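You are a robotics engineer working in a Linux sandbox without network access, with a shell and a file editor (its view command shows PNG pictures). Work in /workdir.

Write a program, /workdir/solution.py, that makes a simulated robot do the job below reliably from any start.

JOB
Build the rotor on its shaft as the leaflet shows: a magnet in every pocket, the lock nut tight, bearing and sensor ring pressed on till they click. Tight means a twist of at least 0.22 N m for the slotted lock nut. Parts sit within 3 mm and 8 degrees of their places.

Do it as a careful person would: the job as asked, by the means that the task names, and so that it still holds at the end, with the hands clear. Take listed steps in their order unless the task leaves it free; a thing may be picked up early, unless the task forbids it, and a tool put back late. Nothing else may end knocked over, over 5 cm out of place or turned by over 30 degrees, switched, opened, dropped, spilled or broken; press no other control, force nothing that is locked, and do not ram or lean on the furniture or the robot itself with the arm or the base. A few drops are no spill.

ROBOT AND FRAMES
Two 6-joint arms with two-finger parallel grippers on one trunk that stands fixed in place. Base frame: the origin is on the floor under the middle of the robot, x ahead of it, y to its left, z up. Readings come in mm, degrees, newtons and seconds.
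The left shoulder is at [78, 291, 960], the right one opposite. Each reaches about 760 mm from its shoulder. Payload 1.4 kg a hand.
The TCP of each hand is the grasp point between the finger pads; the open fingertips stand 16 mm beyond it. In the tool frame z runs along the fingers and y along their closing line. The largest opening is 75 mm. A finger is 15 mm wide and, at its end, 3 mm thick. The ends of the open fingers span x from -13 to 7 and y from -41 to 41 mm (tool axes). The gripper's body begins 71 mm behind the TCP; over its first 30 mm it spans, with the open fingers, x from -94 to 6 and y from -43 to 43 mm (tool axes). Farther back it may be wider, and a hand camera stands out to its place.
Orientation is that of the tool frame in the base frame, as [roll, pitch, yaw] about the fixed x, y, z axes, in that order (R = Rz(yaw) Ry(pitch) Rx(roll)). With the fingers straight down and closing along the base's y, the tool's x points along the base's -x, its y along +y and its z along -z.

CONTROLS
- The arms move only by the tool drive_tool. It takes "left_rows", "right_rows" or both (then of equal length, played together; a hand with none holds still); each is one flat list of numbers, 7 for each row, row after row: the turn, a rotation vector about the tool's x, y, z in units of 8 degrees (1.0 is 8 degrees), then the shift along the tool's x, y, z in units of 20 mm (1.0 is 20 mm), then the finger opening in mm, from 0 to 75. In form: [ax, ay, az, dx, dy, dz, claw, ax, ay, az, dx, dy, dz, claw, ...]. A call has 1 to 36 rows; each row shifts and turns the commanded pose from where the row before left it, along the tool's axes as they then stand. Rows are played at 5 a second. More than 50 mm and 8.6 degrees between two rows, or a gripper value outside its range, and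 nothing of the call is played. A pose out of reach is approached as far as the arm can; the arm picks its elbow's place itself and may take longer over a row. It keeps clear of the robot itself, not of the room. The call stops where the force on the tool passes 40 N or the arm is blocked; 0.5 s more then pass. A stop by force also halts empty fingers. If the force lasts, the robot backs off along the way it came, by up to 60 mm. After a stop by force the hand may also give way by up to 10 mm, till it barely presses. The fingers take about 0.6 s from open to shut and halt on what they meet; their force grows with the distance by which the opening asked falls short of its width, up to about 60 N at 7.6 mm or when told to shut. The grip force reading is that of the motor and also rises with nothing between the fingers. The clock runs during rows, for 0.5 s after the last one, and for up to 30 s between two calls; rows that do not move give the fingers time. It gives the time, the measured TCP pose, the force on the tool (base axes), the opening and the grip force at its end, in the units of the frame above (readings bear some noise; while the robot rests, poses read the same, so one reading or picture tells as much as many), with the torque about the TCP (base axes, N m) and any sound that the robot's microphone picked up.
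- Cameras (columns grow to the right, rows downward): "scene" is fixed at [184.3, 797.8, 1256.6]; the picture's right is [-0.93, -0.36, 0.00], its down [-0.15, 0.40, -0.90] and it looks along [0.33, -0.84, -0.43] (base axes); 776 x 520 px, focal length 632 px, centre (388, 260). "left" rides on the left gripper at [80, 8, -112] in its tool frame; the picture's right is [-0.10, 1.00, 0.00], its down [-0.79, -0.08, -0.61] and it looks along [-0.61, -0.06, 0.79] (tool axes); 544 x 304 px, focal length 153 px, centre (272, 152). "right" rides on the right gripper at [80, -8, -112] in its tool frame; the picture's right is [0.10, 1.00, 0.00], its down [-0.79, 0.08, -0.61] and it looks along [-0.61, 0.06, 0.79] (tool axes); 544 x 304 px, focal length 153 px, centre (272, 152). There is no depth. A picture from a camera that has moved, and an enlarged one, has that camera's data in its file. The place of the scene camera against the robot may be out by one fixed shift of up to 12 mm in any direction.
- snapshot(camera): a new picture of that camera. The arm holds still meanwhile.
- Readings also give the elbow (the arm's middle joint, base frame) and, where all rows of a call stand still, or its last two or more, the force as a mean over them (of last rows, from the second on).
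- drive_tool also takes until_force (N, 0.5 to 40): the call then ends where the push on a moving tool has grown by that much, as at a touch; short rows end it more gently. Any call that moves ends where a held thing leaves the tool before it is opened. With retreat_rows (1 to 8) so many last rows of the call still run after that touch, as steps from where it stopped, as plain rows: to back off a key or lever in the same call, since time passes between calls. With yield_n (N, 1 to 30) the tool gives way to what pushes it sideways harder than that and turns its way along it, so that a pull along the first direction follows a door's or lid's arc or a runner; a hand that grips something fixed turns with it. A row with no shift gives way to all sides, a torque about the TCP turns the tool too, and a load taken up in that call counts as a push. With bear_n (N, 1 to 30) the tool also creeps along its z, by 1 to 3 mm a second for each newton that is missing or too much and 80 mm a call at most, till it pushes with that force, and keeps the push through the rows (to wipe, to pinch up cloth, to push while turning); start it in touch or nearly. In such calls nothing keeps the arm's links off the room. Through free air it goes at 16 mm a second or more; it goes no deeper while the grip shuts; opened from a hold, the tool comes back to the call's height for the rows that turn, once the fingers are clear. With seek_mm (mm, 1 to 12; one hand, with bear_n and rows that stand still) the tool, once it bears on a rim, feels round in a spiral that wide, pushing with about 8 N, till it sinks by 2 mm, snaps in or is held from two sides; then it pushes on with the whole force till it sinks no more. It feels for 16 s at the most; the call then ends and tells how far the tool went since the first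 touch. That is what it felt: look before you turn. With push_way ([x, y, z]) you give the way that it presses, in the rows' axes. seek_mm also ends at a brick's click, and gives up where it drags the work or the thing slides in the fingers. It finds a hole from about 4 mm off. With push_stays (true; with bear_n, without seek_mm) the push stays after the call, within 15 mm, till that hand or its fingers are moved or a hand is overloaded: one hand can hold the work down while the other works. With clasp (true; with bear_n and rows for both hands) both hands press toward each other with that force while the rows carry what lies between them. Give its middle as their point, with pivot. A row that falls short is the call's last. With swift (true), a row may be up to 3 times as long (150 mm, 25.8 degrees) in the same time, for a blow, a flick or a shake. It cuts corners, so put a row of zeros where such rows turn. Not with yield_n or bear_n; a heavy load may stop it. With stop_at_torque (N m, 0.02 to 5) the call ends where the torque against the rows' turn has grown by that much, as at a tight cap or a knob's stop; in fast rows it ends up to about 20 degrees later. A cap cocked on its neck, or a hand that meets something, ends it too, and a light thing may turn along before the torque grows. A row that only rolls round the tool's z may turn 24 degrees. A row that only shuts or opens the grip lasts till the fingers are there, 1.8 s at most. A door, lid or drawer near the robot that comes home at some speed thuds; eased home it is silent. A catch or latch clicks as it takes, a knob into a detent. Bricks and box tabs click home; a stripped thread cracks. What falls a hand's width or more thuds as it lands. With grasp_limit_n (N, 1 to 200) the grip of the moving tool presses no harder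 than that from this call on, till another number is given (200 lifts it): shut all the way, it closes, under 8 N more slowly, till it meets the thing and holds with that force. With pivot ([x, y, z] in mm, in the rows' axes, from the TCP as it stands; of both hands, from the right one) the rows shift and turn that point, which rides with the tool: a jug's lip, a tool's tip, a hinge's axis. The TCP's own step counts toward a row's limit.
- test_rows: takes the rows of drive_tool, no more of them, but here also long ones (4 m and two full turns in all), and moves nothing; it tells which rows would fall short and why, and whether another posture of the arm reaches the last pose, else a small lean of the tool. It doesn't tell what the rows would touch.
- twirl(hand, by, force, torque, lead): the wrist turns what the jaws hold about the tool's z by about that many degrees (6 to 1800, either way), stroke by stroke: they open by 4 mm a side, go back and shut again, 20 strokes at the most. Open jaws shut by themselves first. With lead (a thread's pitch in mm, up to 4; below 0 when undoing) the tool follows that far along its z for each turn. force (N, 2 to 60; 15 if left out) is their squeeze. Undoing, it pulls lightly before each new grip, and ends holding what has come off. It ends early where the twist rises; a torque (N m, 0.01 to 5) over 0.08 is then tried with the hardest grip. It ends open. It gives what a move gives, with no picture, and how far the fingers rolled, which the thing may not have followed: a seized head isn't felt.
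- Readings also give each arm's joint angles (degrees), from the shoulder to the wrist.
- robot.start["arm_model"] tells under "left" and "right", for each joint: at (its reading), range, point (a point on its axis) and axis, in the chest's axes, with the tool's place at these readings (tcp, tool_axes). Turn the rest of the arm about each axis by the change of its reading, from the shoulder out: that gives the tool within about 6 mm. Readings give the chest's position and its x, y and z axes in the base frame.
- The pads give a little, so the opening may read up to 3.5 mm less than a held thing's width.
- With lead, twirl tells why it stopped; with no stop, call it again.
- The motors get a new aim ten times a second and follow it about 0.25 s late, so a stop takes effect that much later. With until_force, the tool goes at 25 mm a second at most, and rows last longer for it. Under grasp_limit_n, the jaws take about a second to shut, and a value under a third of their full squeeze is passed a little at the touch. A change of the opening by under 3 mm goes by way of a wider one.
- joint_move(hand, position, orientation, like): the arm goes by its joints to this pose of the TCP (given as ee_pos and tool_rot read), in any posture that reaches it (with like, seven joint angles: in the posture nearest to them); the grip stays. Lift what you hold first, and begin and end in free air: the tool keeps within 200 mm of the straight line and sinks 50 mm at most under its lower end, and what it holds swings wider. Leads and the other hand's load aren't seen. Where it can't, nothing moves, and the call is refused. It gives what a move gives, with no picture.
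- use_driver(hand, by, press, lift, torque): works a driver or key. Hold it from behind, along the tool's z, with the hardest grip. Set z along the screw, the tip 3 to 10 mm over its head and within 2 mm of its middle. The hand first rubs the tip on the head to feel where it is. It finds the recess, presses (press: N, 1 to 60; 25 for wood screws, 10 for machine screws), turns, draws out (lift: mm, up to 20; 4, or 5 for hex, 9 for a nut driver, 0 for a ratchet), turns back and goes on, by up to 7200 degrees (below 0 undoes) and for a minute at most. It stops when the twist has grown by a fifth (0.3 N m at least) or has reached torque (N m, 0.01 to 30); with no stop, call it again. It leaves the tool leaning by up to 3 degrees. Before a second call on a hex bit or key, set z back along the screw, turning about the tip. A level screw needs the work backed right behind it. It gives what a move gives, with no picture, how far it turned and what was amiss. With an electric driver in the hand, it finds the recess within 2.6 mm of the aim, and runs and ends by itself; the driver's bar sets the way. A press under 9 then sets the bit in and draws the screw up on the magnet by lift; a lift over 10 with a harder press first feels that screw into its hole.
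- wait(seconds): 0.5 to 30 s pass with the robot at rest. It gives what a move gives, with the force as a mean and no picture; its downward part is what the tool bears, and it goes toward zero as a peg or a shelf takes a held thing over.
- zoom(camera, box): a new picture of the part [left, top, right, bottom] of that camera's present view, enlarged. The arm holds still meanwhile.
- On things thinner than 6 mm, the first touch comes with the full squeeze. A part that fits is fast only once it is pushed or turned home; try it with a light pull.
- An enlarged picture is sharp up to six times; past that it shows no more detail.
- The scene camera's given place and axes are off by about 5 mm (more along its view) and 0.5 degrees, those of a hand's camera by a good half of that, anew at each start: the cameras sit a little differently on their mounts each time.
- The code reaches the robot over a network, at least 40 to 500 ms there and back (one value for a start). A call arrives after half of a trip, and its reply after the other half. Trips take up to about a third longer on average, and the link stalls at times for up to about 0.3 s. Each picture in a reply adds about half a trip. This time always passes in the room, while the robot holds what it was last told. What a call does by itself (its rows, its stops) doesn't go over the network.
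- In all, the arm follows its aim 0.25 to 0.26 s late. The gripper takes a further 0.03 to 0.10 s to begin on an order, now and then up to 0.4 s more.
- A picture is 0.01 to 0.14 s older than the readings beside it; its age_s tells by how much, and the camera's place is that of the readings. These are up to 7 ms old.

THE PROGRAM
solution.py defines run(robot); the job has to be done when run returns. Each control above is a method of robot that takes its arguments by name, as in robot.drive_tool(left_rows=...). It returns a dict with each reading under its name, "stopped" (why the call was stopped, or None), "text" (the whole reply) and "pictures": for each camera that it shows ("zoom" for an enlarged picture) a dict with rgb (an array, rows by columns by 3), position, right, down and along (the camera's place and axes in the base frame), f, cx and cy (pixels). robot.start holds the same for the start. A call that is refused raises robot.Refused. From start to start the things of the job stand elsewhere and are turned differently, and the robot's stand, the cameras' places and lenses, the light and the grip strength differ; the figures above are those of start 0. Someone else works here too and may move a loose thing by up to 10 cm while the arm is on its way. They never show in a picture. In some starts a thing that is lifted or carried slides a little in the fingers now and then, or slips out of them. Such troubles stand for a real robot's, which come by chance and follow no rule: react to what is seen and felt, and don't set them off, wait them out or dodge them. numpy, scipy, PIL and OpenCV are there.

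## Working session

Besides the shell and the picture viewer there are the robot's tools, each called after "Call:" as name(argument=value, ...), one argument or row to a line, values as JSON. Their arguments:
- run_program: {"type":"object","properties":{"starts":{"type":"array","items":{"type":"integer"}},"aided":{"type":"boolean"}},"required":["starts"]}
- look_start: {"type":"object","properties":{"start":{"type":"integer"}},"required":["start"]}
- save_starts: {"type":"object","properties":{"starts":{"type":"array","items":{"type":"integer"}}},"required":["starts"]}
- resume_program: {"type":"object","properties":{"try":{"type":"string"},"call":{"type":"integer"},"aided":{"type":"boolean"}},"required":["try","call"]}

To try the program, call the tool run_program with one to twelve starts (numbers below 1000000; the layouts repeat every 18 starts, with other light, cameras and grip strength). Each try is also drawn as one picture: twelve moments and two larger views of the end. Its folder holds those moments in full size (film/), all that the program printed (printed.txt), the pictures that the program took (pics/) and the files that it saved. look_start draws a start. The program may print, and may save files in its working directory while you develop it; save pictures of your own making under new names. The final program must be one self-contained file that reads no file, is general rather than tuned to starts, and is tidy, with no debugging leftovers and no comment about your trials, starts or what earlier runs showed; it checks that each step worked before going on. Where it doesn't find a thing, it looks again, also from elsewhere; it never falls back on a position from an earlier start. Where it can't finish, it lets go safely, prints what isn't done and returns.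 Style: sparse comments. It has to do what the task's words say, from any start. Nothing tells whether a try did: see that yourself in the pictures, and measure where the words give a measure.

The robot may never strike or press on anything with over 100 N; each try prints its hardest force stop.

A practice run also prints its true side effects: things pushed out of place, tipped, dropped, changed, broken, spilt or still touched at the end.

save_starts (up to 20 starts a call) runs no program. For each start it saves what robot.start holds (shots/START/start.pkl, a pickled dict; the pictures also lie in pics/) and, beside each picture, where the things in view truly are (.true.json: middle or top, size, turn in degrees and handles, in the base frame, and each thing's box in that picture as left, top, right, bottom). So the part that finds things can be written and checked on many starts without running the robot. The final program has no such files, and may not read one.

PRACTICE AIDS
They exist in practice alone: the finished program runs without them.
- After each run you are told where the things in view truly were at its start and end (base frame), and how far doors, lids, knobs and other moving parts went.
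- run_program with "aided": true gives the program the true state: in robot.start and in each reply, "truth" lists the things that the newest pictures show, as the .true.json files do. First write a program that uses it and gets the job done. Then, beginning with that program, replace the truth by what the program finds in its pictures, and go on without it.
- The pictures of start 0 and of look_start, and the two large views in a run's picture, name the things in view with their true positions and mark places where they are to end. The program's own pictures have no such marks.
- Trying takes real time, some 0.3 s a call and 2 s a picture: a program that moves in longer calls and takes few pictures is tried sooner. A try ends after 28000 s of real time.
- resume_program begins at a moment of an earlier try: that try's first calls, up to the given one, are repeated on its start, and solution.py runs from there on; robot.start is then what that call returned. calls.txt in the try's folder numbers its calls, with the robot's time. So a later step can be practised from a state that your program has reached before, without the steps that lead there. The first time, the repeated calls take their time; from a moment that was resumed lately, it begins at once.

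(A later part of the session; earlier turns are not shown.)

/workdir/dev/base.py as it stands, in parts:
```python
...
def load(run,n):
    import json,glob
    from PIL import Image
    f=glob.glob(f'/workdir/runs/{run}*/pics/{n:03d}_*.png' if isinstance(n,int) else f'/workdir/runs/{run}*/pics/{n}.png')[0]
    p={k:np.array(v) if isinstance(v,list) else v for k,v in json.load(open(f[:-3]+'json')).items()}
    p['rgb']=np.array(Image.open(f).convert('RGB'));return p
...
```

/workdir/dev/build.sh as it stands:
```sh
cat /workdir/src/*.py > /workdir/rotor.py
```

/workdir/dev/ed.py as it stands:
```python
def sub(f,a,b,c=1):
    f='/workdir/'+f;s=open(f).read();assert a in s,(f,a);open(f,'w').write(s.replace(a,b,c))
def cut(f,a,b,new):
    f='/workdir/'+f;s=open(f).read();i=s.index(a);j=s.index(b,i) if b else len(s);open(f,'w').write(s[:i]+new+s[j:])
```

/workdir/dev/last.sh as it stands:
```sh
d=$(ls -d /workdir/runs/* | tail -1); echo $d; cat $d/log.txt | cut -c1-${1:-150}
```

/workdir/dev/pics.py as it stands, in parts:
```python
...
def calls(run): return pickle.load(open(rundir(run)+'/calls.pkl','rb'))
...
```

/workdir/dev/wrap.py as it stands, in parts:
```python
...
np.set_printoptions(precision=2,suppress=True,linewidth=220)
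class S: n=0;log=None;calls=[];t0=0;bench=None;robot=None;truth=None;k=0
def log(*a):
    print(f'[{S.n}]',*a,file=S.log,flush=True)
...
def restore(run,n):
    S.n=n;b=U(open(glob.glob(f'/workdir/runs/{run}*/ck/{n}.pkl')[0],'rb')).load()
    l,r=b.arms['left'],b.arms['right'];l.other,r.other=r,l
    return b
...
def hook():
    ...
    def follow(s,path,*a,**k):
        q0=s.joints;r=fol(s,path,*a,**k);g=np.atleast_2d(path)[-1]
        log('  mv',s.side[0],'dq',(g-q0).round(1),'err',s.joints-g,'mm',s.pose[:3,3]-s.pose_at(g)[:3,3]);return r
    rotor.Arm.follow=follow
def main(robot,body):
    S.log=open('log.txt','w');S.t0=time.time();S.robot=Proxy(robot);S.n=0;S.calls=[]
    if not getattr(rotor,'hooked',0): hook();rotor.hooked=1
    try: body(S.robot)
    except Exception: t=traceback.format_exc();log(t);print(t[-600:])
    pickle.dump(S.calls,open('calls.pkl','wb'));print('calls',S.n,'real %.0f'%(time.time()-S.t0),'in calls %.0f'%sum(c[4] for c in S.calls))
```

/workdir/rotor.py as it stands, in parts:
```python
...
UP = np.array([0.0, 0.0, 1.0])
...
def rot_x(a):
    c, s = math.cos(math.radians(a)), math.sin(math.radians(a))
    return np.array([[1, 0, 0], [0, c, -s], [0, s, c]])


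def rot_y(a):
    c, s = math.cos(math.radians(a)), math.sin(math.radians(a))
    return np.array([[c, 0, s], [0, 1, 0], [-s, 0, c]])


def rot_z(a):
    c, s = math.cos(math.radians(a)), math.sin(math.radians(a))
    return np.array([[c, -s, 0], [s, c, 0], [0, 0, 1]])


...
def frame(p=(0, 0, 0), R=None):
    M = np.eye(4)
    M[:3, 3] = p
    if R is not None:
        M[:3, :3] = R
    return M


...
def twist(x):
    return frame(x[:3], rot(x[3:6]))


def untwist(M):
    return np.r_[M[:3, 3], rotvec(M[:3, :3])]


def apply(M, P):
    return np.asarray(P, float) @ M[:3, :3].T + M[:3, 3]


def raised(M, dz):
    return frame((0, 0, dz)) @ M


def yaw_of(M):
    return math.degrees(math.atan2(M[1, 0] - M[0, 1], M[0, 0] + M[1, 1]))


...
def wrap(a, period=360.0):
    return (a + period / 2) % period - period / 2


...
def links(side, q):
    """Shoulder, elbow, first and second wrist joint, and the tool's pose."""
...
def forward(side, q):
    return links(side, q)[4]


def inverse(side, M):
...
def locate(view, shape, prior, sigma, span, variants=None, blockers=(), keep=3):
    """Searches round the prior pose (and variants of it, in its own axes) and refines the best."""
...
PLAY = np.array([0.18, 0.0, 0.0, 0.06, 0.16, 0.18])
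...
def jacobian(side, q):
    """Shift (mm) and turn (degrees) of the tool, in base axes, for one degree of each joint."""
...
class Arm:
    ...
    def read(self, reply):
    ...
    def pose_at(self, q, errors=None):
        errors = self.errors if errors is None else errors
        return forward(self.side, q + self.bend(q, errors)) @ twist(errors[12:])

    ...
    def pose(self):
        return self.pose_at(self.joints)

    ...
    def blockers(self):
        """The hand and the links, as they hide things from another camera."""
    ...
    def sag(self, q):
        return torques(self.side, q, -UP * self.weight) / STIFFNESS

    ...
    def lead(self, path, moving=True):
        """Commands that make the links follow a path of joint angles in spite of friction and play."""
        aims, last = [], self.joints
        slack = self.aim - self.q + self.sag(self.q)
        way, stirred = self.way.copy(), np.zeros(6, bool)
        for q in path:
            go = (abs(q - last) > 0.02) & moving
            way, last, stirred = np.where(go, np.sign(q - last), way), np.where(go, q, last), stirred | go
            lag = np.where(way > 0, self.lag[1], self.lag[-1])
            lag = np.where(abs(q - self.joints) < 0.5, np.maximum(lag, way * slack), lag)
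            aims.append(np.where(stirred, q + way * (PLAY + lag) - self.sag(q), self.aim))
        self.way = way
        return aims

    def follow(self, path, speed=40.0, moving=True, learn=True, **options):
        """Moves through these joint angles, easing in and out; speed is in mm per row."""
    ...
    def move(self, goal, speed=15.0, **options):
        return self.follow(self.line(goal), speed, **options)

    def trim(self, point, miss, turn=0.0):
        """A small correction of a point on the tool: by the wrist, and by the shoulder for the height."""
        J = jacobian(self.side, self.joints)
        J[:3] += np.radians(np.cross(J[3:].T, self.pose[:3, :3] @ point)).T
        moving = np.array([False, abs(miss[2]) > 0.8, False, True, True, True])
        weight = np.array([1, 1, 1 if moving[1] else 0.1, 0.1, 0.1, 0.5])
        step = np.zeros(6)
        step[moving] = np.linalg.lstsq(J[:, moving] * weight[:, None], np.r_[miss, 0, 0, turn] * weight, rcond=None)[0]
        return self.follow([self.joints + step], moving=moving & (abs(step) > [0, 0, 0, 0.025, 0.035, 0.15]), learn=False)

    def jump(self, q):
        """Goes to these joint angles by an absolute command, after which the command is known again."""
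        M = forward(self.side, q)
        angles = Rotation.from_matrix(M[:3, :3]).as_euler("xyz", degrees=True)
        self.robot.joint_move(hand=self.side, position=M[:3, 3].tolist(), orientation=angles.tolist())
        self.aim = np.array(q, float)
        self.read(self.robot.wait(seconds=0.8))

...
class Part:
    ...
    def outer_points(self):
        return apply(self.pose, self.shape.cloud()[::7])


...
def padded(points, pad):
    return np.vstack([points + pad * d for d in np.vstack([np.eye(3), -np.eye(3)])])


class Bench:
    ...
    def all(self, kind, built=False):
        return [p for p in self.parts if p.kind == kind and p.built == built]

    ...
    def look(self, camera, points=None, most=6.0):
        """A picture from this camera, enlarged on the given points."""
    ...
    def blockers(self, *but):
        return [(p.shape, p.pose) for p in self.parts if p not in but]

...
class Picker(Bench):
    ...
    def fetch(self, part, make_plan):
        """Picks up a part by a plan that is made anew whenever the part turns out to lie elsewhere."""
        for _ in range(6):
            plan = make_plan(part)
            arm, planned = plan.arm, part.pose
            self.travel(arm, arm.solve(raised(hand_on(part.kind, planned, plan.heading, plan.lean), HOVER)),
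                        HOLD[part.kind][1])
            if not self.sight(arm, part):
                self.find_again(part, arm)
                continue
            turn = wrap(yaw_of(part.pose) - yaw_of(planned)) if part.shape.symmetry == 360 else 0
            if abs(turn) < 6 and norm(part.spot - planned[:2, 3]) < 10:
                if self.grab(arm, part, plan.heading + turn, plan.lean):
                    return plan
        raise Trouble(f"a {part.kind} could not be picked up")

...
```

```bash
cd /workdir && sh dev/last.sh 130 | grep " mv " | sed -n '1,48p' | sed 's/  */ /g'
```

```text
[169] mv r dq [ 0.2 0.9 -0.5 -0.3 -0.2 -0.9] err [-0.13 -0.14 -0.67 -0.29 -0.11 0.12] mm [4.3 1.67 5.34]
[170] mv r dq [ 0.1 0.2 1. -0.1 0.1 -0.1] err [ 0.02 -0.02 0.25 -0.49 -0.05 -0.16] mm [ 0.53 0.76 -0.66]
[171] mv r dq [ 0. 0. 0. 0.2 -0. 0.2] err [ 0.06 0.05 0.02 -0.22 0.02 -0.02] mm [ 0.06 0.91 -0.38]
[172] mv r dq [ 0. -0.2 0. 0.3 -0.2 0. ] err [ 0. 0.08 -0.11 0.24 0.04 0.29] mm [-0.36 -0.45 -0.44]
[174] mv r dq [ 0. -0.3 0. 0. -0.2 -0.3] err [ 0.02 0.19 0.1 -0.01 0.01 0.28] mm [-0.5 -0.42 -2.28]
[175] mv r dq [ 0. -0.2 0. -0.1 -0.1 -0.3] err [ 0. 0.21 -0.03 0.07 0.02 -0.04] mm [-0.43 -0.29 -1.85]
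[176] mv r dq [ 0. -0.2 0. -0. -0. 0. ] err [ 0.01 -0.06 0.32 -0.53 0.01 -0.39] mm [ 0.32 0.82 -0.6 ]
[177] mv r dq [ 0. 0. 0. 0.2 -0. 0.4] err [ 0.02 0.21 -0.44 0.06 -0.11 0.04] mm [1.06 0.8 0.39]
[179] mv r dq [ 0. 1.4 0. -1.4 0.3 -0.2] err [ 0.1 -0.58 0.57 0.74 -0.31 0.15] mm [-3.2 -2.98 1.43]
[182] mv r dq [-0.1 0.5 -3.6 3.1 0.2 -0.5] err [-0.14 1.05 0.33 -0.45 0.18 0.02] mm [ -0.44 -1.6 -11.08]
[183] mv r dq [ 0.1 -1.7 1.2 -0.4 -0.2 -0. ] err [-0.11 1.17 -0.48 -0.07 0.1 -0.02] mm [ 0.75 -0.38 -8.26]
[184] mv r dq [ 0.1 -1.1 0.9 -0.4 -0.1 0. ] err [-0.02 0.48 0.43 -0.67 -0.14 0.11] mm [ 0.48 -0.47 -6.16]
[185] mv r dq [ 0. -0.5 -0.4 0.7 0.1 -0.1] err [-0.02 0.25 -0.33 0.19 -0.11 0.11] mm [ 0.57 -0.28 -0.79]
[186] mv r dq [ 0. -0.1 0. 0.1 0.2 -0.1] err [ 0.04 -0.48 0.1 0.16 0.12 0.11] mm [-0.62 0.27 3.8 ]
[187] mv r dq [ 0. 0.4 0. -0.2 -0.2 -0.1] err [ 0.08 -0.19 -0.15 0.24 0.05 -0.03] mm [-0.65 0.67 2.32]
[189] mv r dq [ 0. 0.2 0. -0. -0.5 -0.3] err [ 0.02 -0.15 0.03 -0.58 -0.03 0.23] mm [1.9 1.64 1.81]
[190] mv r dq [ 0. 0.1 0. 0.6 -0. -0.2] err [ 0.04 -0.01 -0.14 -0.01 0.02 -0.18] mm [0.09 0.86 0.93]
[191] mv r dq [ 0. 0.1 0. 0.1 -0.1 0.2] err [ 0. 0.14 0.07 0.25 -0.06 -0.07] mm [-1.06 -1.16 -1.99]
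[192] mv r dq [ 0. -0.2 0. -0.3 0.1 0.1] err [ 0. 0. -0.81 0.3 0.22 0.28] mm [1.36 1.85 4.13]
[194] mv r dq [ 0. 1.7 0. -1.4 0.3 -0.1] err [ 0.07 -1.05 0.16 1.07 -0.29 0.09] mm [-2.12 -2.26 7.79]
[197] mv r dq [-0.2 -0.1 -0.9 0.9 0.2 -0.3] err [ 0.05 -0.08 -0.37 0.55 0.3 -0.05] mm [-1.39 0.61 2.21]
[198] mv r dq [-0.2 -0.5 1.7 -1.3 -0.2 0.2] err [-0.14 0.22 -0.07 0.17 0.2 0.04] mm [ 0. -1.12 -1.85]
[199] mv r dq [ 0. 0. 0. -0.2 0.2 -0.1] err [ 0. -0.26 0.51 -0.39 0.13 0.1 ] mm [-0.31 0.13 0.06]
[201] mv r dq [ 0. -0.2 0. 0.1 -0.4 -0.3] err [ 0. -0.17 0.2 0.01 -0.3 -0.06] mm [ 0.12 -1.01 0.46]
[202] mv r dq [ 0. 0. 0. -0.1 0.3 0.1] err [-0.03 -0.11 0.23 -0.42 0.06 -0.09] mm [0.71 0.53 0.28]
[203] mv r dq [0. 0.1 0. 0.2 0. 0.1] err [ 0. 0.3 -0.39 -0.06 0.04 -0.08] mm [ 0.93 1.07 -0.54]
[204] mv r dq [ 0. 0. 0. 0.3 -0. 0.1] err [ 0. -0.13 0.3 0.01 -0.11 -0.08] mm [-0.65 -0.93 -0.44]
[206] mv r dq [ 0. 1.5 0. -1.4 0.3 -0.1] err [ 0. -0.39 -0.08 0.65 0.06 0.06] mm [-1.24 -0.95 3.37]
[209] mv r dq [ 0.4 -0.6 -1.3 1.3 -0.8 -0.2] err [-0.03 0.26 0.09 -0.16 -0. -0.2 ] mm [-0.03 -0.29 -2.79]
[210] mv r dq [-0.1 -1.5 2.4 -1.1 0.1 0.3] err [ 0.09 0.18 -0.1 0.13 0.06 -0.09] mm [-1.04 0.53 -1.26]
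[211] mv r dq [ 0. 0. 0. -0.1 -0.3 0.1] err [-0.18 0.06 -0.03 -0.07 0.08 -0.05] mm [ 1.25 -0.88 -0.32]
[212] mv r dq [0. 0. 0. 0.1 0.4 0. ] err [-0.03 -0.04 0.12 0.09 -0.16 0.14] mm [-0.04 -1.14 -0.4 ]
[213] mv r dq [ 0. 0. 0. -0.2 0.2 -0.1] err [ 0. -0.08 0.18 0.09 0.04 0.19] mm [-0.7 -0.67 -0.3 ]
[214] mv r dq [ 0. 0. 0. -0.2 -0. -0.2] err [-0.01 0.02 -0.14 0.04 -0.03 0.19] mm [0.59 0.02 0.48]
[216] mv r dq [ 0. -0.1 0. 0.1 -0. -0.4] err [ 0. -0.07 0.46 -0.21 -0.12 -0.21] mm [-0.65 -0.85 -1.65]
[217] mv r dq [ 0. -0.2 0. -0.2 0.1 0.2] err [-0.02 0.17 -0.16 0.16 -0.08 0.07] mm [ 0.16 -0.48 -0.85]
[218] mv r dq [ 0. -0.1 0. -0. 0.1 -0.1] err [ 0. 0.11 -0.08 0.03 -0.13 0.07] mm [ 0.34 -0.27 -0.59]
[219] mv r dq [ 0. 0. 0. 0. 0.1 -0.1] err [-0.02 -0.01 -0.06 -0.01 0.34 0.07] mm [-0.26 0.77 0.55]
[221] mv r dq [ 0. 1.5 0. -1.8 0.4 -0.2] err [-0.01 -0.24 0.08 0.82 -0.21 0.17] mm [-1.74 -2.75 0.91]
[224] mv r dq [ 0.4 0.1 -2.9 2.6 -1. -0. ] err [-0.12 0.82 -0.49 0.46 0.15 -0.01] mm [-0.4 -1.35 -5.49]
[225] mv r dq [ 0.1 -0.9 0.8 -0.7 -0.1 0. ] err [-0.03 0.37 -0.23 0.19 -0.1 0.19] mm [ 0.19 -0.76 -2.44]
[226] mv r dq [ 0. 0. 0. -0.1 0.2 -0.2] err [ 0.14 -0.09 0.08 -0. -0.18 0.15] mm [-0.58 0.42 0.38]
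[228] mv r dq [ 0. -0.2 0. 0.1 -0.4 -0.2] err [ 0.04 -0.46 0.62 -0.16 -0.1 0.04] mm [-0.9 -0.76 1.09]
[229] mv r dq [ 0. 0.2 0. -0.3 -0. -0. ] err [ 0.04 0.11 -0.1 -0.31 -0.21 -0.06] mm [ 1.21 0.87 -0.13]
[230] mv r dq [0. 0. 0. 0.4 0.1 0.1] err [ 0.02 0.16 -0.04 0.32 -0.08 -0.08] mm [-1.08 -0.93 -1.68]
[231] mv r dq [ 0. -0.2 0. -0.3 0. 0.1] err [ 0. -0.15 0.44 0.06 0.32 -0.14] mm [-2.11 -0.54 -1.03]
[233] mv r dq [ 0. 1.3 0. -1. 0.2 -0.1] err [ 0.05 -0.75 -0.22 0.53 -0.11 0.06] mm [0.05 0.16 7.65]
[236] mv r dq [-0.3 -0.1 -0.9 1. 0.4 0.1] err [-0.01 -0.16 0.12 -0.15 0.09 -0.06] mm [0.1 0.43 1. ]
```

```bash
cd /workdir && cat > dev/jt.py <<'EOF'
import sys;sys.path.insert(0,'/workdir/dev')
from wrap import *
from rotor import *
def trace(run,ck,n,side):
    b=restore(ck,n);arm=b.arms[side];M=forward(side,arm.aim);out=[]
    for n,name,k,e,t in pickle.load(open(glob.glob(f'/workdir/runs/{run}*/calls.pkl')[0],'rb')):
        if name=='drive_tool' and side+'_rows' in k:
            A=[]
            for r in np.reshape(k[side+'_rows'],(-1,7)): M=M@twist(np.r_[r[3:6]*20,r[:3]*8]);A.append(inverse(side,M))
            R=Rotation.from_euler('xyz',e[side+'_tool_rot'],degrees=True).as_matrix()
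            out.append((n,e['time_s'],np.array(A),inverse(side,frame(e[side+'_ee_pos'],R)),np.array(e[side+'_joint angles']),e[side+'_ee_pos']))
    return out
if __name__=='__main__':
    T=trace('023','022',167,'right')
    for a,b in list(zip(T,T[1:]))[:34]:
        j=lambda r:r[4][[0,1,3,4,5,6]]
        print(b[0],'%.1f'%(b[1]-a[1]),len(b[2]),'daim',(b[2][-1]-a[2][-1]).round(2)[1:4],'dq',(b[3]-a[3]).round(2)[1:4],'dj',(j(b)-j(a)).round(1)[1:4],'aim-q',(b[2][-1]-b[3]).round(2))
    print(b[3],b[4])
EOF
python3 dev/jt.py | sed 's/  */ /g'
```

```text
170 1.6 5 daim [ 0.18 2.44 -0.33] dq [ 0.16 1.3 -0.62] dj [ 0.2 1.4 -0.7] aim-q [ 0.51 1.72 0.5 -0.83 0.72 -0.66]
171 1.4 4 daim [0. 0. 2.19] dq [0.05 0.02 0.14] dj [0. 0. 0.1] aim-q [0.45 1.67 0.47 1.23 0.73 0.95]
172 1.4 4 daim [-3.51 0. 0.25] dq [-0.09 -0.11 0.49] dj [-0.2 0. 0.4] aim-q [ 0.46 -1.75 0.58 0.99 -0.86 0.63]
174 1.7 4 daim [-0.29 0. 0. ] dq [-0.1 0.1 -0.04] dj [0. 0.1 0. ] aim-q [ 0.43 -1.94 0.48 1.04 -0.87 -1.05]
175 1.4 4 daim [-0.24 -0. -2.35] dq [-0.03 -0.03 -0.06] dj [ 0. -0.1 0. ] aim-q [ 0.43 -2.15 0.51 -1.26 -0.89 -1.01]
176 1.4 4 daim [-0.19 0. -0.06] dq [-0.25 0.32 -0.59] dj [-0.2 0.1 -0.4] aim-q [ 0.42 -2.09 0.2 -0.73 -0.88 -0.66]
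177 1.4 4 daim [ 0. -0. 2.08] dq [ 0.21 -0.44 0.4 ] dj [0. 0. 0.1] aim-q [ 0.4 -2.3 0.64 0.95 -0.74 0.88]
179 3.3 12 daim [ 5.27 0. -3.64] dq [ 0.78 0.57 -0.78] dj [ 0.9 0.3 -0.7] aim-q [ 0.3 2.19 0.07 -1.91 1.14 -0.96]
182 2.3 6 daim [ 0.48 -4.79 6.15] dq [ 1.52 -3.23 2.78] dj [ 1.6 -3.3 2.8] aim-q [-0.32 1.14 -1.49 1.46 0.96 -0.98]
183 1.6 5 daim [-4.54 3.35 -3.13] dq [-0.56 0.7 -0.57] dj [-0.5 0.5 -0.4] aim-q [ 0.55 -2.84 1.15 -1.1 -0.92 -0.94]
184 1.6 5 daim [-0.12 0.53 -0.4 ] dq [-0.66 1.3 -1.02] dj [-0.7 1.4 -1. ] aim-q [ 0.57 -2.3 0.38 -0.48 -0.78 0.81]
185 1.6 5 daim [-0.48 -2.08 2.42] dq [-0.23 -0.76 0.98] dj [-0.3 -0.5 0.7] aim-q [ 0.62 -2.55 -0.94 0.95 0.88 -1.13]
186 1.4 4 daim [-0.09 0. 0.21] dq [-0.57 0.1 0.23] dj [-0.6 0. 0.3] aim-q [ 0.54 -2.07 -1.04 0.93 0.76 -0.94]
187 1.4 4 daim [ 3.97 0. -2.29] dq [ 0.24 -0.15 -0.12] dj [ 0.3 0. -0.1] aim-q [ 0.46 1.65 -0.89 -1.24 -0.9 -0.77]
189 1.7 4 daim [ 0.17 -0. -0.03] dq [ 0.03 0.03 -0.61] dj [ 0. 0. -0.6] aim-q [ 0.44 1.8 -0.92 -0.65 -0.87 -1.03]
190 1.4 4 daim [ 0.12 -0. 2.42] dq [ 0.11 -0.14 0.66] dj [0. 0. 0.6] aim-q [ 0.4 1.81 -0.78 1.1 -0.87 -0.85]
191 1.6 4 daim [ 0.09 -0. 0.13] dq [0.23 0.07 0.38] dj [ 0.3 -0.1 0.4] aim-q [ 0.43 1.67 -0.85 0.86 -0.8 0.96]
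192 1.4 4 daim [-3.81 -0. -2.28] dq [-0.17 -0.81 0. ] dj [-0.2 -0.8 0. ] aim-q [ 0.45 -1.97 -0.04 -1.42 0.58 0.62]
194 3.8 15 daim [ 5.18 0. -1.1 ] dq [ 0.69 0.16 -0.45] dj [ 0.8 0. -0.3] aim-q [ 0.33 2.52 -0.2 -2.07 1.13 -0.89]
197 2.1 5 daim [-4.6 -1.85 4.19] dq [-0.2 -1.25 1.58] dj [-0.3 -1.1 1.4] aim-q [-0.47 -1.88 -0.8 0.54 0.83 -0.84]
198 1.4 4 daim [-0.57 3.15 -2.92] dq [-0.27 1.6 -1.2 ] dj [-0.2 1.6 -1.1] aim-q [-0.32 -2.19 0.76 -1.17 -1.05 0.85]
199 1.4 4 daim [-0. 0. -0.21] dq [-0.26 0.51 -0.6 ] dj [-0.2 0.3 -0.5] aim-q [-0.35 -1.93 0.24 -0.78 0.68 0.82]
201 1.6 4 daim [-0.3 -0. 1.91] dq [-0.37 0.2 0.2 ] dj [-0.5 0.4 0. ] aim-q [-0.34 -1.85 0.04 0.93 -0.61 -0.75]
202 1.5 4 daim [ 0. -0. -2.23] dq [-0.11 0.23 -0.67] dj [ 0. 0. -0.4] aim-q [-0.29 -1.74 -0.19 -0.64 0.75 -0.72]
203 1.4 4 daim [3.29 0. 1.88] dq [ 0.37 -0.39 0.25] dj [ 0.2 0. -0.1] aim-q [-0.34 1.17 0.21 1. 0.69 -0.8 ]
204 1.4 4 daim [ 0. -0. 0.33] dq [-0.13 0.3 0.34] dj [0. 0. 0.6] aim-q [-0.3 1.3 -0.09 0.99 -0.8 -0.81]
206 3.4 13 daim [ 1.67 0. -3.55] dq [ 1.11 -0.08 -0.86] dj [ 1.1 0. -1. ] aim-q [-0.32 1.86 -0.02 -1.7 0.75 -0.87]
209 2.2 6 daim [-4.53 -2.33 4.08] dq [-0.38 -1.2 1.28] dj [-0.4 -1.1 1.3] aim-q [ 0.51 -2.29 -1.15 1.1 -0.91 -0.67]
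210 1.4 4 daim [-1.27 4.22 -3.36] dq [-1.27 2.26 -1.08] dj [-1.2 2.1 -1. ] aim-q [-0.49 -2.29 0.81 -1.18 0.76 0.97]
211 1.4 4 daim [ 0. -0. -0.1] dq [ 0.06 -0.03 -0.17] dj [ 0. 0.2 -0.3] aim-q [-0.31 -2.35 0.84 -1.11 -0.99 0.91]
212 1.4 4 daim [-0. 0. 2.29] dq [-0.04 0.12 0.29] dj [-0.1 0.1 0.3] aim-q [-0.28 -2.31 0.72 0.89 0.95 0.75]
213 1.4 4 daim [ 0. -0. -2.3] dq [-0.08 0.18 -0.23] dj [ 0. -0.1 0. ] aim-q [-0.31 -2.22 0.54 -1.18 0.91 0.71]
214 1.5 4 daim [-0. 0. -0.24] dq [ 0.02 -0.14 -0.2 ] dj [ 0. 0.1 -0.4] aim-q [-0.27 -2.25 0.68 -1.22 -0.87 -0.96]
216 1.6 4 daim [-0.13 0. 2.43] dq [-0.2 0.46 -0.1 ] dj [-0.1 0.1 0.1] aim-q [-0.27 -2.18 0.22 1.31 -0.79 -0.76]
[41.57 55.33 51.54 47.35 7.61 13.95] [ 41.6 55.4 0. 51.3 47.5 82.4 -14. ]
```

```bash
cd /workdir && cat > solution.py <<'EOF'
import sys;sys.path.insert(0,'/workdir/dev')
from wrap import *
from rotor import *
import rotor as R
def body(robot):
    b=restore('022',167);arm=b.arms['right'];rng=np.random.default_rng(1)
    arm.move(raised(arm.pose,20));q0=arm.q.copy()
    F=np.array([.45,1.9,-1.0,1.1,.85,.85])
    def send(aims):
        rows=[];last=arm.aim
        for a in aims:
            s=untwist(inv(forward(arm.side,last))@forward(arm.side,a));rows+=[*(s[3:]/8),*(s[:3]/20),0.];last=a
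        arm.aim=last;r=arm.read(robot.drive_tool(right_rows=[float(x) for x in rows]));return r['time_s']
    t=0
    for name,amps in [('a',[1.5,-1.5,1.5,-1.4,1.3,-1.2,1.1,-1,.9,0]),('b',[1.9,-1.9,1.8,-1.7,1.55,-1.4,1.25,-1.1,.95,0]),('c',[1.3,1.3,-1.25,-1.25,1.15,1.15,-1.05,-1.05,.95,.95,-.85,-.85,0])]:
        E=[];D=[]
        for k in range(7):
            c=q0+rng.uniform(-1,1,6)*[.3,.5,.5,.6,.6,.6];before=arm.q
            t0,t=t,send([c+F*a for a in amps]);E.append(arm.q-c);D.append(arm.pose[:3,3]-arm.pose_at(c-arm.play)[:3,3])
            log(name,'%.1f'%(t-t0),'from',before-c,'to',E[-1],D[-1])
        log('==',name,np.mean(E,0),np.std(E,0),np.std(D,0))
def run(robot): main(robot,body)
EOF
```

```text
(no output)
```

Call:
resume_program(
  try="022_start0",
  call=167,
)

```text
start 0: the program ran to its end; ended at 265 s after 9 calls; force stops 0; side effects: ro magnet is still touched; picture: runs/024_start0/film.png
truly, at the start (base frame, mm): balance disc middle [587.0, 90.0, 744.0], turned -92.0 degrees; lamination stack middle [512.0, 292.0, 753.0], turned 83.0 degrees; magnet blank middle [313.0, 284.0, 756.0], turned -18.0 degrees; magnet blank middle [299.0, 238.0, 756.0], turned -18.0 degrees; magnet blank middle [284.0, 192.0, 756.0], turned -18.0 degrees; magnet blank middle [359.0, 269.0, 756.0], turned -18.0 degrees; magnet blank middle [344.0, 224.0, 756.0], turned -18.0 degrees; magnet blank middle [330.0, 178.0, 756.0], turned -18.0 degrees; lamination stack middle [427.0, -228.0, 753.0], turned -92.0 degrees; magnet blank middle [412.0, -28.0, 756.0], turned 7.0 degrees; magnet blank middle [418.0, -75.0, 756.0], turned 7.0 degrees; magnet blank middle [424.0, -123.0, 756.0], turned 7.0 degrees; magnet blank middle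 [460.0, -22.0, 756.0], turned 7.0 degrees; magnet blank middle [465.0, -69.0, 756.0], turned 7.0 degrees; magnet blank middle [471.0, -117.0, 756.0], turned 7.0 degrees; balance disc middle [301.0, -160.0, 744.0], turned 87.0 degrees
truly, at the end (base frame, mm): balance disc middle [480.0, 100.0, 795.0], turned -86.0 degrees; lamination stack middle [512.0, 292.0, 753.0], turned 83.0 degrees; magnet blank middle [313.0, 284.0, 756.0], turned -18.0 degrees; magnet blank middle [299.0, 238.0, 756.0], turned -18.0 degrees; magnet blank middle [284.0, 192.0, 756.0], turned -18.0 degrees; magnet blank middle [359.0, 269.0, 756.0], turned -18.0 degrees; magnet blank middle [344.0, 224.0, 756.0], turned -18.0 degrees; magnet blank middle [330.0, 178.0, 756.0], turned -18.0 degrees; lamination stack middle [480.0, 100.0, 812.0], turned -90.0 degrees; magnet blank middle [470.0, 77.0, 856.0], turned 60.0 degrees; magnet blank middle [459.0, -22.0, 756.0], turned 7.0 degrees; magnet blank middle [465.0, -70.0, 756.0], turned 7.0 degrees; magnet blank middle [471.0, -117.0, 756.0], turned 7.0 degrees; slotted lock nut middle [733.0, -74.0, 745.0], turned 62.0 degrees; rotor bearing middle [584.0, 163.0, 745.0], turned -121.0 degrees; rotor shaft middle [480.0, 100.0, 824.0], turned -90.0 degrees
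3])
           ~~~~^^^^^^^^^^^^^^^^^^^^^^^
  File "solution.py", line 13, in send
    arm.aim=last;r=arm.read(robot.drive_tool(right_rows=[float(x) for x in rows]));return r['time_s']
                            ~~~~~~~~~~~~~~~~^^^^^^^^^^^^^^^^^^^^^^^^^^^^^^^^^^^^^
  File "/workdir/dev/wrap.py", line 17, in call
    try:r=f(**k)
          ~^^^^^
    return self._answer()
           ~~~~~~~~~~~~^^
Refused: row 2 steps farther than a row can; nothing moved

calls 176 real 20 in calls 19
```

```bash
cd /workdir && sh dev/last.sh 200 | sed 's/  */ /g'
```

```text
/workdir/runs/024_start0
[168] mv r dq [ 0. -0.1 -4.4 4.5 -0. -0. ] err [-0.07 0.22 0.38 -0.08 0. 0.32] mm [-0.39 -1.62 -4.07]
[169] a 249.0 from [-0.01 -0.45 0.36 -0.54 0.23 0.09] to [ 0.04 -0.12 0.51 0.02 0.16 0.1 ] [-1.97 -0.7 -1.6 ]
[170] a 2.6 from [-0.15 0.42 0.1 1.12 -0.37 -0.03] to [-0.06 0.46 -0.03 0.72 -0.27 0. ] [-1.57 -3.31 -4.93]
[171] a 2.6 from [0.24 0.08 0.22 0.21 0.47 0.16] to [ 0.12 -0.05 0.51 0.1 0.31 0.1 ] [-3.12 -0.13 -2.35]
[172] a 2.6 from [ 0.2 0.47 0.07 0.31 -0.11 -0.6 ] to [ 0.14 0.61 -0.09 0.68 0. -0.32] [-3.54 -1.06 -5.88]
[173] a 2.6 from [-0.32 0.15 0.12 0.68 0.39 -0.3 ] to [-0.24 0.09 0.23 0.59 0.25 -0.19] [-1.59 -3.41 -2.65]
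[174] a 2.6 from [ 0.02 0.7 0.15 -0.01 -0.29 -0.13] to [ 0.08 0.76 -0.08 0.18 -0.22 -0.18] [-1.27 -0.79 -6.81]
[175] a 2.6 from [ 0.37 0.35 0.08 1.04 -0.25 -0.1 ] to [ 0.17 0.36 0.14 0.34 -0.22 -0.1 ] [-2.54 -0.85 -4.56]
[175] == a [ 0.04 0.3 0.17 0.37 0. -0.08] [0.13 0.31 0.24 0.27 0.23 0.15] [0.8 1.23 1.81]
[176] REFUSED drive_tool row 2 steps farther than a row can; nothing moved
[176] Traceback (most recent call last):
 File "/workdir/dev/wrap.py", line 62, in main
 try: body(S.robot)
 ~~~~^^^^^^^^^
 File "solution.py", line 19, in body
 t0,t=t,send([c+F*a for a in amps]);E.append(arm.q-c);D.append(arm.pose[:3,3]-arm.pose_at(c-arm.play)[:3,3])
 ~~~~^^^^^^^^^^^^^^^^^^^^^^^
 File "solution.py", line 13, in send
 arm.aim=last;r=arm.read(robot.drive_tool(right_rows=[float(x) for x in rows]));return r['time_s']
 ~~~~~~~~~~~~~~~~^^^^^^^^^^^^^^^^^^^^^^^^^^^^^^^^^^^^^
 File "/workdir/dev/wrap.py", line 17, in call
 try:r=f(**k)
 ~^^^^^
 return self._answer()
 ~~~~~~~~~~~~^^
Refused: row 2 steps farther than a row can; nothing moved
```

```bash
cd /workdir && python3 - <<'EOF'
import sys;sys.path.insert(0,'dev')
from ed import *
cut('solution.py',"    for name,amps in","        E=[]","""    two=lambda L:[a*(-1)**i for i,a in enumerate(L) for _ in(0,1)]+[0]
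    one=lambda L:[a*(-1)**i for i,a in enumerate(L)]+[0]
    for name,amps in [('b',one([1.6,2.4,2.4,2.3,2.1,1.9,1.7,1.5,1.3,1.1])),('c',two([1.35,1.3,1.2,1.1,1.0,.9])),('d',two([1.7,1.6,1.4,1.25,1.1,.95]))]:
""")
sub('solution.py','for x in rows]))','for x in rows],swift=True))')
sub('solution.py','range(7)','range(6)')
EOF
```

```text
(no output)
```

Call:
resume_program(
  try="022_start0",
  call=167,
)

```text
start 0: the program ran to its end; ended at 302 s after 19 calls; force stops 0; side effects: ro magnet is still touched; picture: runs/025_start0/film.png
truly, at the start (base frame, mm): balance disc middle [587.0, 90.0, 744.0], turned -92.0 degrees; lamination stack middle [512.0, 292.0, 753.0], turned 83.0 degrees; magnet blank middle [313.0, 284.0, 756.0], turned -18.0 degrees; magnet blank middle [299.0, 238.0, 756.0], turned -18.0 degrees; magnet blank middle [284.0, 192.0, 756.0], turned -18.0 degrees; magnet blank middle [359.0, 269.0, 756.0], turned -18.0 degrees; magnet blank middle [344.0, 224.0, 756.0], turned -18.0 degrees; magnet blank middle [330.0, 178.0, 756.0], turned -18.0 degrees; lamination stack middle [427.0, -228.0, 753.0], turned -92.0 degrees; magnet blank middle [412.0, -28.0, 756.0], turned 7.0 degrees; magnet blank middle [418.0, -75.0, 756.0], turned 7.0 degrees; magnet blank middle [424.0, -123.0, 756.0], turned 7.0 degrees; magnet blank middle [460.0, -22.0, 756.0], turned 7.0 degrees; magnet blank middle [465.0, -69.0, 756.0], turned 7.0 degrees; magnet blank middle [471.0, -117.0, 756.0], turned 7.0 degrees; balance disc middle [301.0, -160.0, 744.0], turned 87.0 degrees
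truly, at the end (base frame, mm): balance disc middle [480.0, 100.0, 795.0], turned -86.0 degrees; lamination stack middle [512.0, 292.0, 753.0], turned 83.0 degrees; magnet blank middle [313.0, 284.0, 756.0], turned -18.0 degrees; magnet blank middle [299.0, 238.0, 756.0], turned -18.0 degrees; magnet blank middle [284.0, 192.0, 756.0], turned -18.0 degrees; magnet blank middle [359.0, 269.0, 756.0], turned -18.0 degrees; magnet blank middle [344.0, 224.0, 756.0], turned -18.0 degrees; magnet blank middle [330.0, 178.0, 756.0], turned -18.0 degrees; lamination stack middle [480.0, 100.0, 812.0], turned -90.0 degrees; magnet blank middle [463.0, 77.0, 850.0], turned 60.0 degrees; magnet blank middle [459.0, -22.0, 756.0], turned 7.0 degrees; magnet blank middle [465.0, -70.0, 756.0], turned 7.0 degrees; magnet blank middle [471.0, -117.0, 756.0], turned 7.0 degrees; slotted lock nut middle [733.0, -74.0, 745.0], turned 62.0 degrees; rotor bearing middle [584.0, 163.0, 745.0], turned -121.0 degrees; rotor shaft middle [480.0, 100.0, 824.0], turned -90.0 degrees
calls 186 real 55 in calls 55
```

```bash
cd /workdir && sh dev/last.sh 200 | sed 's/  */ /g'
```

```text
/workdir/runs/025_start0
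[168] mv r dq [ 0. -0.1 -4.4 4.5 -0. -0. ] err [-0.07 0.22 0.38 -0.08 0. 0.32] mm [-0.39 -1.62 -4.07]
[169] b 249.2 from [-0.01 -0.45 0.36 -0.54 0.23 0.09] to [ 0.08 -0.32 1.12 -0.58 -0.06 -0.04] [-1.69 -0.72 -2.61]
[170] b 2.8 from [-0.11 0.23 0.72 0.52 -0.59 -0.18] to [-0.08 0.25 0.32 0.07 -0.16 -0.15] [-0.7 -2.12 -4.26]
[171] b 2.8 from [ 0.22 -0.13 0.57 -0.44 0.58 0.01] to [ 0.03 -0.44 0.92 -0.38 0.19 -0.06] [-1.74 -0.43 -0.47]
[172] b 2.8 from [ 0.1 0.08 0.47 -0.17 -0.23 -0.76] to [ 0.23 0.23 0.46 0.36 -0.11 -0.24] [-4.16 -0.97 -5.07]
[173] b 2.8 from [-0.23 -0.23 0.67 0.37 0.28 -0.22] to [-0.2 0.34 0.23 0.39 0.06 -0.14] [-1.1 -3.21 -4.76]
[174] b 2.9 from [ 0.07 0.95 0.14 -0.21 -0.49 -0.08] to [ 0.15 0.68 -0.63 0.52 -0.11 -0.19] [-1.27 0.53 -3.43]
[174] == b [ 0.03 0.12 0.41 0.06 -0.03 -0.14] [0.14 0.39 0.56 0.41 0.12 0.07] [1.12 1.21 1.56]
[175] c 3.2 from [ 0.44 0.27 -0.46 1.38 -0.15 -0.11] to [ 0.24 1.04 -0.85 0.8 -0.09 -0.14] [-2.44 0.67 -5.87]
[176] c 3.2 from [-0.1 1.31 -1.23 0.27 0.07 -0.02] to [ 0.07 -0.18 2.05 -0.74 -0.08 -0.33] [-4.3 -2.96 -8.77]
[177] c 3.2 from [ 0.33 -0.74 2.21 -1.07 0.31 -0.39] to [-0.27 0.38 -0. 0.28 0.1 0.02] [ 0.34 -2.85 -3.74]
[178] c 3.2 from [-0.3 1.12 -0.17 0.19 -0.72 0.42] to [-0.11 0.91 -0.24 0.11 -0.16 0.02] [ 0.51 -1.61 -7.21]
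[179] c 3.2 from [-0.16 0.98 -0.03 0.28 -0.11 0.24] to [-0.1 1.11 -1.38 0.49 0.06 0.05] [ 2.07 0.72 -3.28]
[180] c 3.3 from [-0.06 0.48 -1.54 0.2 0.88 -0.19] to [-0.12 0.29 0.59 -0.15 0.17 -0.02] [-1.23 -1.88 -5.6 ]
[180] == c [-0.05 0.59 0.03 0.13 0. -0.07] [0.16 0.47 1.1 0.49 0.12 0.13] [2.1 1.5 1.89]
[181] d 3.2 from [-0.52 0.5 0.8 0.97 -0.45 -0.54] to [ 0.07 0.4 0.29 0.21 -0.13 -0.11] [-2.22 -1.43 -5.58]
[182] d 3.2 from [ 0.12 -0.06 0.22 -0.06 -0.25 0.74] to [-0.13 -0.36 -0.43 0.42 -0.05 0.18] [ 1.41 -0.73 5.26]
[183] d 3.2 from [-0.13 0.46 -0.59 0.52 0.42 0.05] to [ 0.01 0.21 0.96 -0.31 -0.1 -0.01] [-2.05 -2.03 -6.86]
[184] d 3.2 from [ 0.1 0.09 1.39 -0.12 0.03 -0.14] to [ 0.18 0.98 -1.66 0.85 -0.08 -0.21] [ 0.13 2.43 -0.94]
[185] d 3.2 from [ 0.54 0.52 -1.64 -0.02 -0.55 -0.22] to [ 0.05 0.95 -0.11 0.2 0. -0.01] [-1.59 -0.81 -8.43]
[186] d 3.2 from [-0.41 0.96 -0.54 0.66 0.14 0.28] to [ 0.23 0.21 0.81 -0.07 -0.24 -0.14] [-3.62 -1.02 -6.33]
[186] == d [ 0.07 0.4 -0.02 0.22 -0.1 -0.05] [0.12 0.47 0.88 0.36 0.07 0.12] [1.65 1.42 4.67]
```

```bash
cd /workdir && python3 - <<'EOF'
import sys;sys.path.insert(0,'dev')
from ed import *
sub('src/e_arm.py','''            aims.append(np.where(stirred, q + way * (PLAY + lag) - self.sag(q), self.aim))''','''            aims.append(np.where(stirred, q + way * (PLAY + lag), rest) - self.sag(q))''')
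sub('src/e_arm.py','''        way, stirred = self.way.copy(), np.zeros(6, bool)
''','''        rest = self.q + (self.lag[1] - self.lag[-1]) / 2
        way, stirred = self.way.copy(), np.zeros(6, bool)
''')
cut('src/e_arm.py','    def trim(self','    def jump(','''    def step_for(self, point, shift, turn=0.0, moving=(1, 3, 4, 5)):
        """The change of the joints that shifts a point on the tool; the elbow and the swing are left alone."""
        J = jacobian(self.side, self.joints)
        J[:3] += np.radians(np.cross(J[3:].T, self.pose[:3, :3] @ point)).T
        weight = np.array([1, 1, 1 if 1 in moving else 0.1, 0.03, 0.03, 0.5])
        step = np.zeros(6)
        step[list(moving)] = np.linalg.lstsq(J[:, moving] * weight[:, None], np.r_[shift, 0, 0, turn] * weight, None)[0]
        return step

    def drift(self, point):
        """How a point on the tool moves as the shoulder alone lowers it by 1 mm."""
        way = np.cross(rot_z(self.q[0])[:, 1], apply(self.pose, point) - links(self.side, self.q)[0])
        return way / -way[2], math.degrees(1 / -way[2])

    def trim(self, point, miss, turn=0.0):
        """A small correction of a point on the tool: by the wrist, and by the shoulder for the height."""
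        step = self.step_for(point, miss, turn, (1, 3, 4, 5) if abs(miss[2]) > 1 else (3, 4, 5))
        return self.follow([self.joints + step], moving=abs(step) > [0, 0, 0, 0.025, 0.035, 0.15], learn=False)

''')
sub('dev/wrap.py',"log('  mv',","S.trail.append((s.side,s.q.copy(),s.aim-s.q+s.sag(s.q),s.way.copy(),s.joints-q0,s.weight,k.get('learn',True)));log('  mv',")
sub('dev/wrap.py',"truth=None;k=0","truth=None;k=0;trail=[]")
sub('dev/wrap.py',"    pickle.dump(S.calls,","    pickle.dump(S.trail,open('trail.pkl','wb'));S.trail=[];pickle.dump(S.calls,")
EOF
sh dev/build.sh; cat > solution.py <<'EOF'
import sys;sys.path.insert(0,'/workdir/dev')
from wrap import *
from rotor import *
import rotor as R
def body(robot):
    b=restore('022',167);arm=b.arms['right'];m=arm.held;rel=b.rel;stack=b.all('stack',True)[-1]
    def see():
        m.pose=arm.pose@arm.grip
        v=b.look(arm.side,padded(np.vstack([m.outer_points(),stack.outer_points()]),3))
        return R.locate(v,stack.shape,stack.pose,[5,5,5,.5,.5,2],6,None,b.blockers(stack)).pose@rel
    G=see()
    for x,y,s,d,r in [(0,0,1,8,5),(0,0,-1,8,5),(1.2,1.2,1,8,5),(-1.5,1.2,1,8,5),(1.2,-1.5,1,8,5),(-1.5,-1.5,1,8,5),(0,0,1,11,6),(1.2,1.2,-1,8,5),(-1.5,-1.5,-1,8,5)]:
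        log('TRIAL',x,y,s,d,r)
        C=np.array([2.3,8.3*s,0]);tip=apply(arm.grip,C)
        at=lambda:(apply(inv(G)@arm.pose,tip)-C)*[1,s,1]
        goal=lambda h:frame(-arm.drift(tip)[0]*h)@G@frame(C+[-2.3+x,s*(y-2),0],rot_y(d)@rot_x(-s*r))@frame(-C)@inv(arm.grip)
        arm.move(goal(8),8);G=see();log(' hover',at(),untwist(inv(G)@m.pose)[3:])
        for k in range(4):
            h=at()[2];miss=apply(goal(np.clip(h,2,7)),tip)-apply(arm.pose,tip)
            if norm(miss[:2])<.8 and h>1: break
            arm.trim(tip,miss,-yaw_of(inv(G)@arm.pose@arm.grip));log(' trim',at())
        e=np.eye(6)[1]*arm.drift(tip)[1]
        arm.follow([arm.joints+e*(h+3)],3,np.eye(6)[1]>0,learn=False);log(' touch',at())
        a=at();c=arm.step_for(tip,G[:3,:3]@[1.5-a[0],s*.3*(1.5-a[1]),-3]);c2=arm.step_for(tip,G[:3,:3]@[1.5-a[0],s*(1.5-a[1]),-6]);c3=arm.step_for(tip,G[:3,:3]@[1-a[0],s*(1-a[1]),-11])
        arm.follow([arm.joints+c,arm.joints+c2,arm.joints+c3],2.,abs(c3)>.01,learn=False);log(' drag',at());G=see();log(' seen',at(),untwist(inv(G)@m.pose)[3:])
        arm.follow([arm.joints+arm.step_for(tip,UP*(4-at()[2]))],4)
def run(robot): main(robot,body)
EOF
```

```text
(no output)
```

Call:
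resume_program(
  try="022_start0",
  call=167,
)

```text
start 0: the program ran to its end; ended at 355 s after 75 calls; force stops 0; side effects: ro shaft is still touched; ro magnet is still touched; picture: runs/026_start0/film.png
truly, at the start (base frame, mm): balance disc middle [587.0, 90.0, 744.0], turned -92.0 degrees; lamination stack middle [512.0, 292.0, 753.0], turned 83.0 degrees; magnet blank middle [313.0, 284.0, 756.0], turned -18.0 degrees; magnet blank middle [299.0, 238.0, 756.0], turned -18.0 degrees; magnet blank middle [284.0, 192.0, 756.0], turned -18.0 degrees; magnet blank middle [359.0, 269.0, 756.0], turned -18.0 degrees; magnet blank middle [344.0, 224.0, 756.0], turned -18.0 degrees; magnet blank middle [330.0, 178.0, 756.0], turned -18.0 degrees; lamination stack middle [427.0, -228.0, 753.0], turned -92.0 degrees; magnet blank middle [412.0, -28.0, 756.0], turned 7.0 degrees; magnet blank middle [418.0, -75.0, 756.0], turned 7.0 degrees; magnet blank middle [424.0, -123.0, 756.0], turned 7.0 degrees; magnet blank middle [460.0, -22.0, 756.0], turned 7.0 degrees; magnet blank middle [465.0, -69.0, 756.0], turned 7.0 degrees; magnet blank middle [471.0, -117.0, 756.0], turned 7.0 degrees; balance disc middle [301.0, -160.0, 744.0], turned 87.0 degrees
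truly, at the end (base frame, mm): balance disc middle [480.0, 100.0, 795.0], turned -87.0 degrees; lamination stack middle [512.0, 292.0, 753.0], turned 83.0 degrees; magnet blank middle [313.0, 284.0, 756.0], turned -18.0 degrees; magnet blank middle [299.0, 238.0, 756.0], turned -18.0 degrees; magnet blank middle [284.0, 192.0, 756.0], turned -18.0 degrees; magnet blank middle [359.0, 269.0, 756.0], turned -18.0 degrees; magnet blank middle [344.0, 224.0, 756.0], turned -18.0 degrees; magnet blank middle [330.0, 178.0, 756.0], turned -18.0 degrees; lamination stack middle [480.0, 100.0, 812.0], turned -91.0 degrees; magnet blank middle [468.0, 84.0, 837.0], turned 59.0 degrees; magnet blank middle [418.0, -76.0, 756.0], turned 7.0 degrees; magnet blank middle [459.0, -22.0, 756.0], turned 7.0 degrees; magnet blank middle [465.0, -70.0, 756.0], turned 7.0 degrees; magnet blank middle [471.0, -117.0, 756.0], turned 7.0 degrees; slotted lock nut middle [733.0, -74.0, 745.0], turned 62.0 degrees; rotor bearing middle [584.0, 163.0, 745.0], turned -121.0 degrees
calls 242 real 175 in calls 173
```

```bash
cd /workdir && sh dev/last.sh 140 | grep -v " mv \|fit " | sed 's/  */ /g'
```

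```text
/workdir/runs/026_start0
[168] TRIAL 0 0 1 8 5
[170] hover [-0.5 -2.04 0.03] [-4.94 8.27 0.96]
[171] trim [-2.91 -2.97 0.49]
[172] trim [ 0.95 -3.69 5.84]
[173] trim [ 0.06 -2.02 4.62]
[174] trim [-1.79 -2.14 4.21]
[175] touch [-2.87 -1.87 -2.39]
[176] drag [-1.53 -1.82 -7.71]
[177] seen [-1.64 -0.81 -5.84] [-3.84 8.13 -0.25]
[178] TRIAL 0 0 -1 8 5
[180] hover [-0.9 -0.16 8.86] [ 4.39 8.77 -0.06]
[181] trim [-1.6 -1.32 3. ]
[182] touch [-2.37 -1.57 -0.52]
[183] drag [-0.12 -1.1 -1.43]
[184] seen [-0.9 -1.55 -1.18] [4.38 8.75 0.02]
[185] TRIAL 1.2 1.2 1 8 5
[187] hover [ 0.67 -2.83 1.83] [-4.42 8.97 0.43]
[188] trim [-1.81 -1.66 -0.36]
[189] trim [-0.39 -1.05 0.82]
[190] trim [-1.75 -0.68 1.87]
[191] trim [-1.35 -0.79 1.13]
[192] touch [-1.93 -0.65 -5.74]
[193] drag [-1.15 -0.87 -7.67]
[194] seen [-1.75 -0.74 -5.82] [-3.28 9.01 -0.14]
[195] TRIAL -1.5 1.2 1 8 5
[197] hover [-0.33 -1.73 5.19] [-5.39 8.78 0.67]
[198] trim [-3.27 -1.19 2.88]
[199] touch [-5.13 -0.7 0.27]
[200] drag [-0.87 -1.5 -4.14]
[201] seen [-1.09 -0.87 -1.93] [-4.45 8.44 -0.26]
[202] TRIAL 1.2 -1.5 1 8 5
[204] hover [-1.08 -4.39 7.79] [-5.35 9.1 0.47]
[205] trim [ 1.98 -4.58 9.37]
[206] trim [ 1.35 -4.05 8.23]
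[207] trim [ 1.23 -4.02 7.83]
[208] touch [-1.26 -3.36 -1.1 ]
[209] drag [-0.45 -3.51 -1.41]
[210] seen [-0.67 -3.7 -0.94] [-4.85 9.02 -0.08]
[211] TRIAL -1.5 -1.5 1 8 5
[213] hover [ 0.27 -4.21 5.85] [-5.19 8.48 0.75]
[214] trim [-2.27 -4.16 3.71]
[215] touch [-3.76 -3.77 -0.46]
[216] drag [-0.44 -4.05 -3.11]
[217] seen [-0.61 -3.87 -0.88] [-4.76 8.73 -0.25]
[218] TRIAL 0 0 1 11 6
[220] hover [-1.12 -3.34 6.28] [-6.07 11.32 0.69]
[221] trim [-1.24 -2.29 6.8 ]
[222] touch [-2.7 -1.93 -1.43]
[223] drag [-1.03 -2.23 -1.87]
[224] seen [-1.61 -2.49 -1.12] [-5.35 11.13 -0.84]
[225] TRIAL 1.2 1.2 -1 8 5
[227] hover [-1.22 -1.09 5.79] [4.96 8.98 0.19]
[228] trim [ 0.17 -0.67 7.14]
[229] touch [-2.97 -1.74 -1.67]
[230] drag [-0.89 -2.05 -1.79]
[231] seen [-0.86 -2.2 -1.32] [5.18 8.85 0.53]
[232] TRIAL -1.5 -1.5 -1 8 5
[234] hover [-0.59 -1.64 5.56] [ 5.32 8.93 -0.29]
[235] trim [-1.96 -2.16 3.95]
[236] trim [-2.25 -4.2 4.1 ]
[237] trim [-4.28 -4.39 2.33]
[238] trim [-2.51 -2.96 2.75]
[239] touch [-2.94 -3.09 0.31]
[240] drag [ 1.5 -1.6 -2.02]
[241] seen [ 0.83 -2.1 0.16] [4.76 8. 0.02]
```

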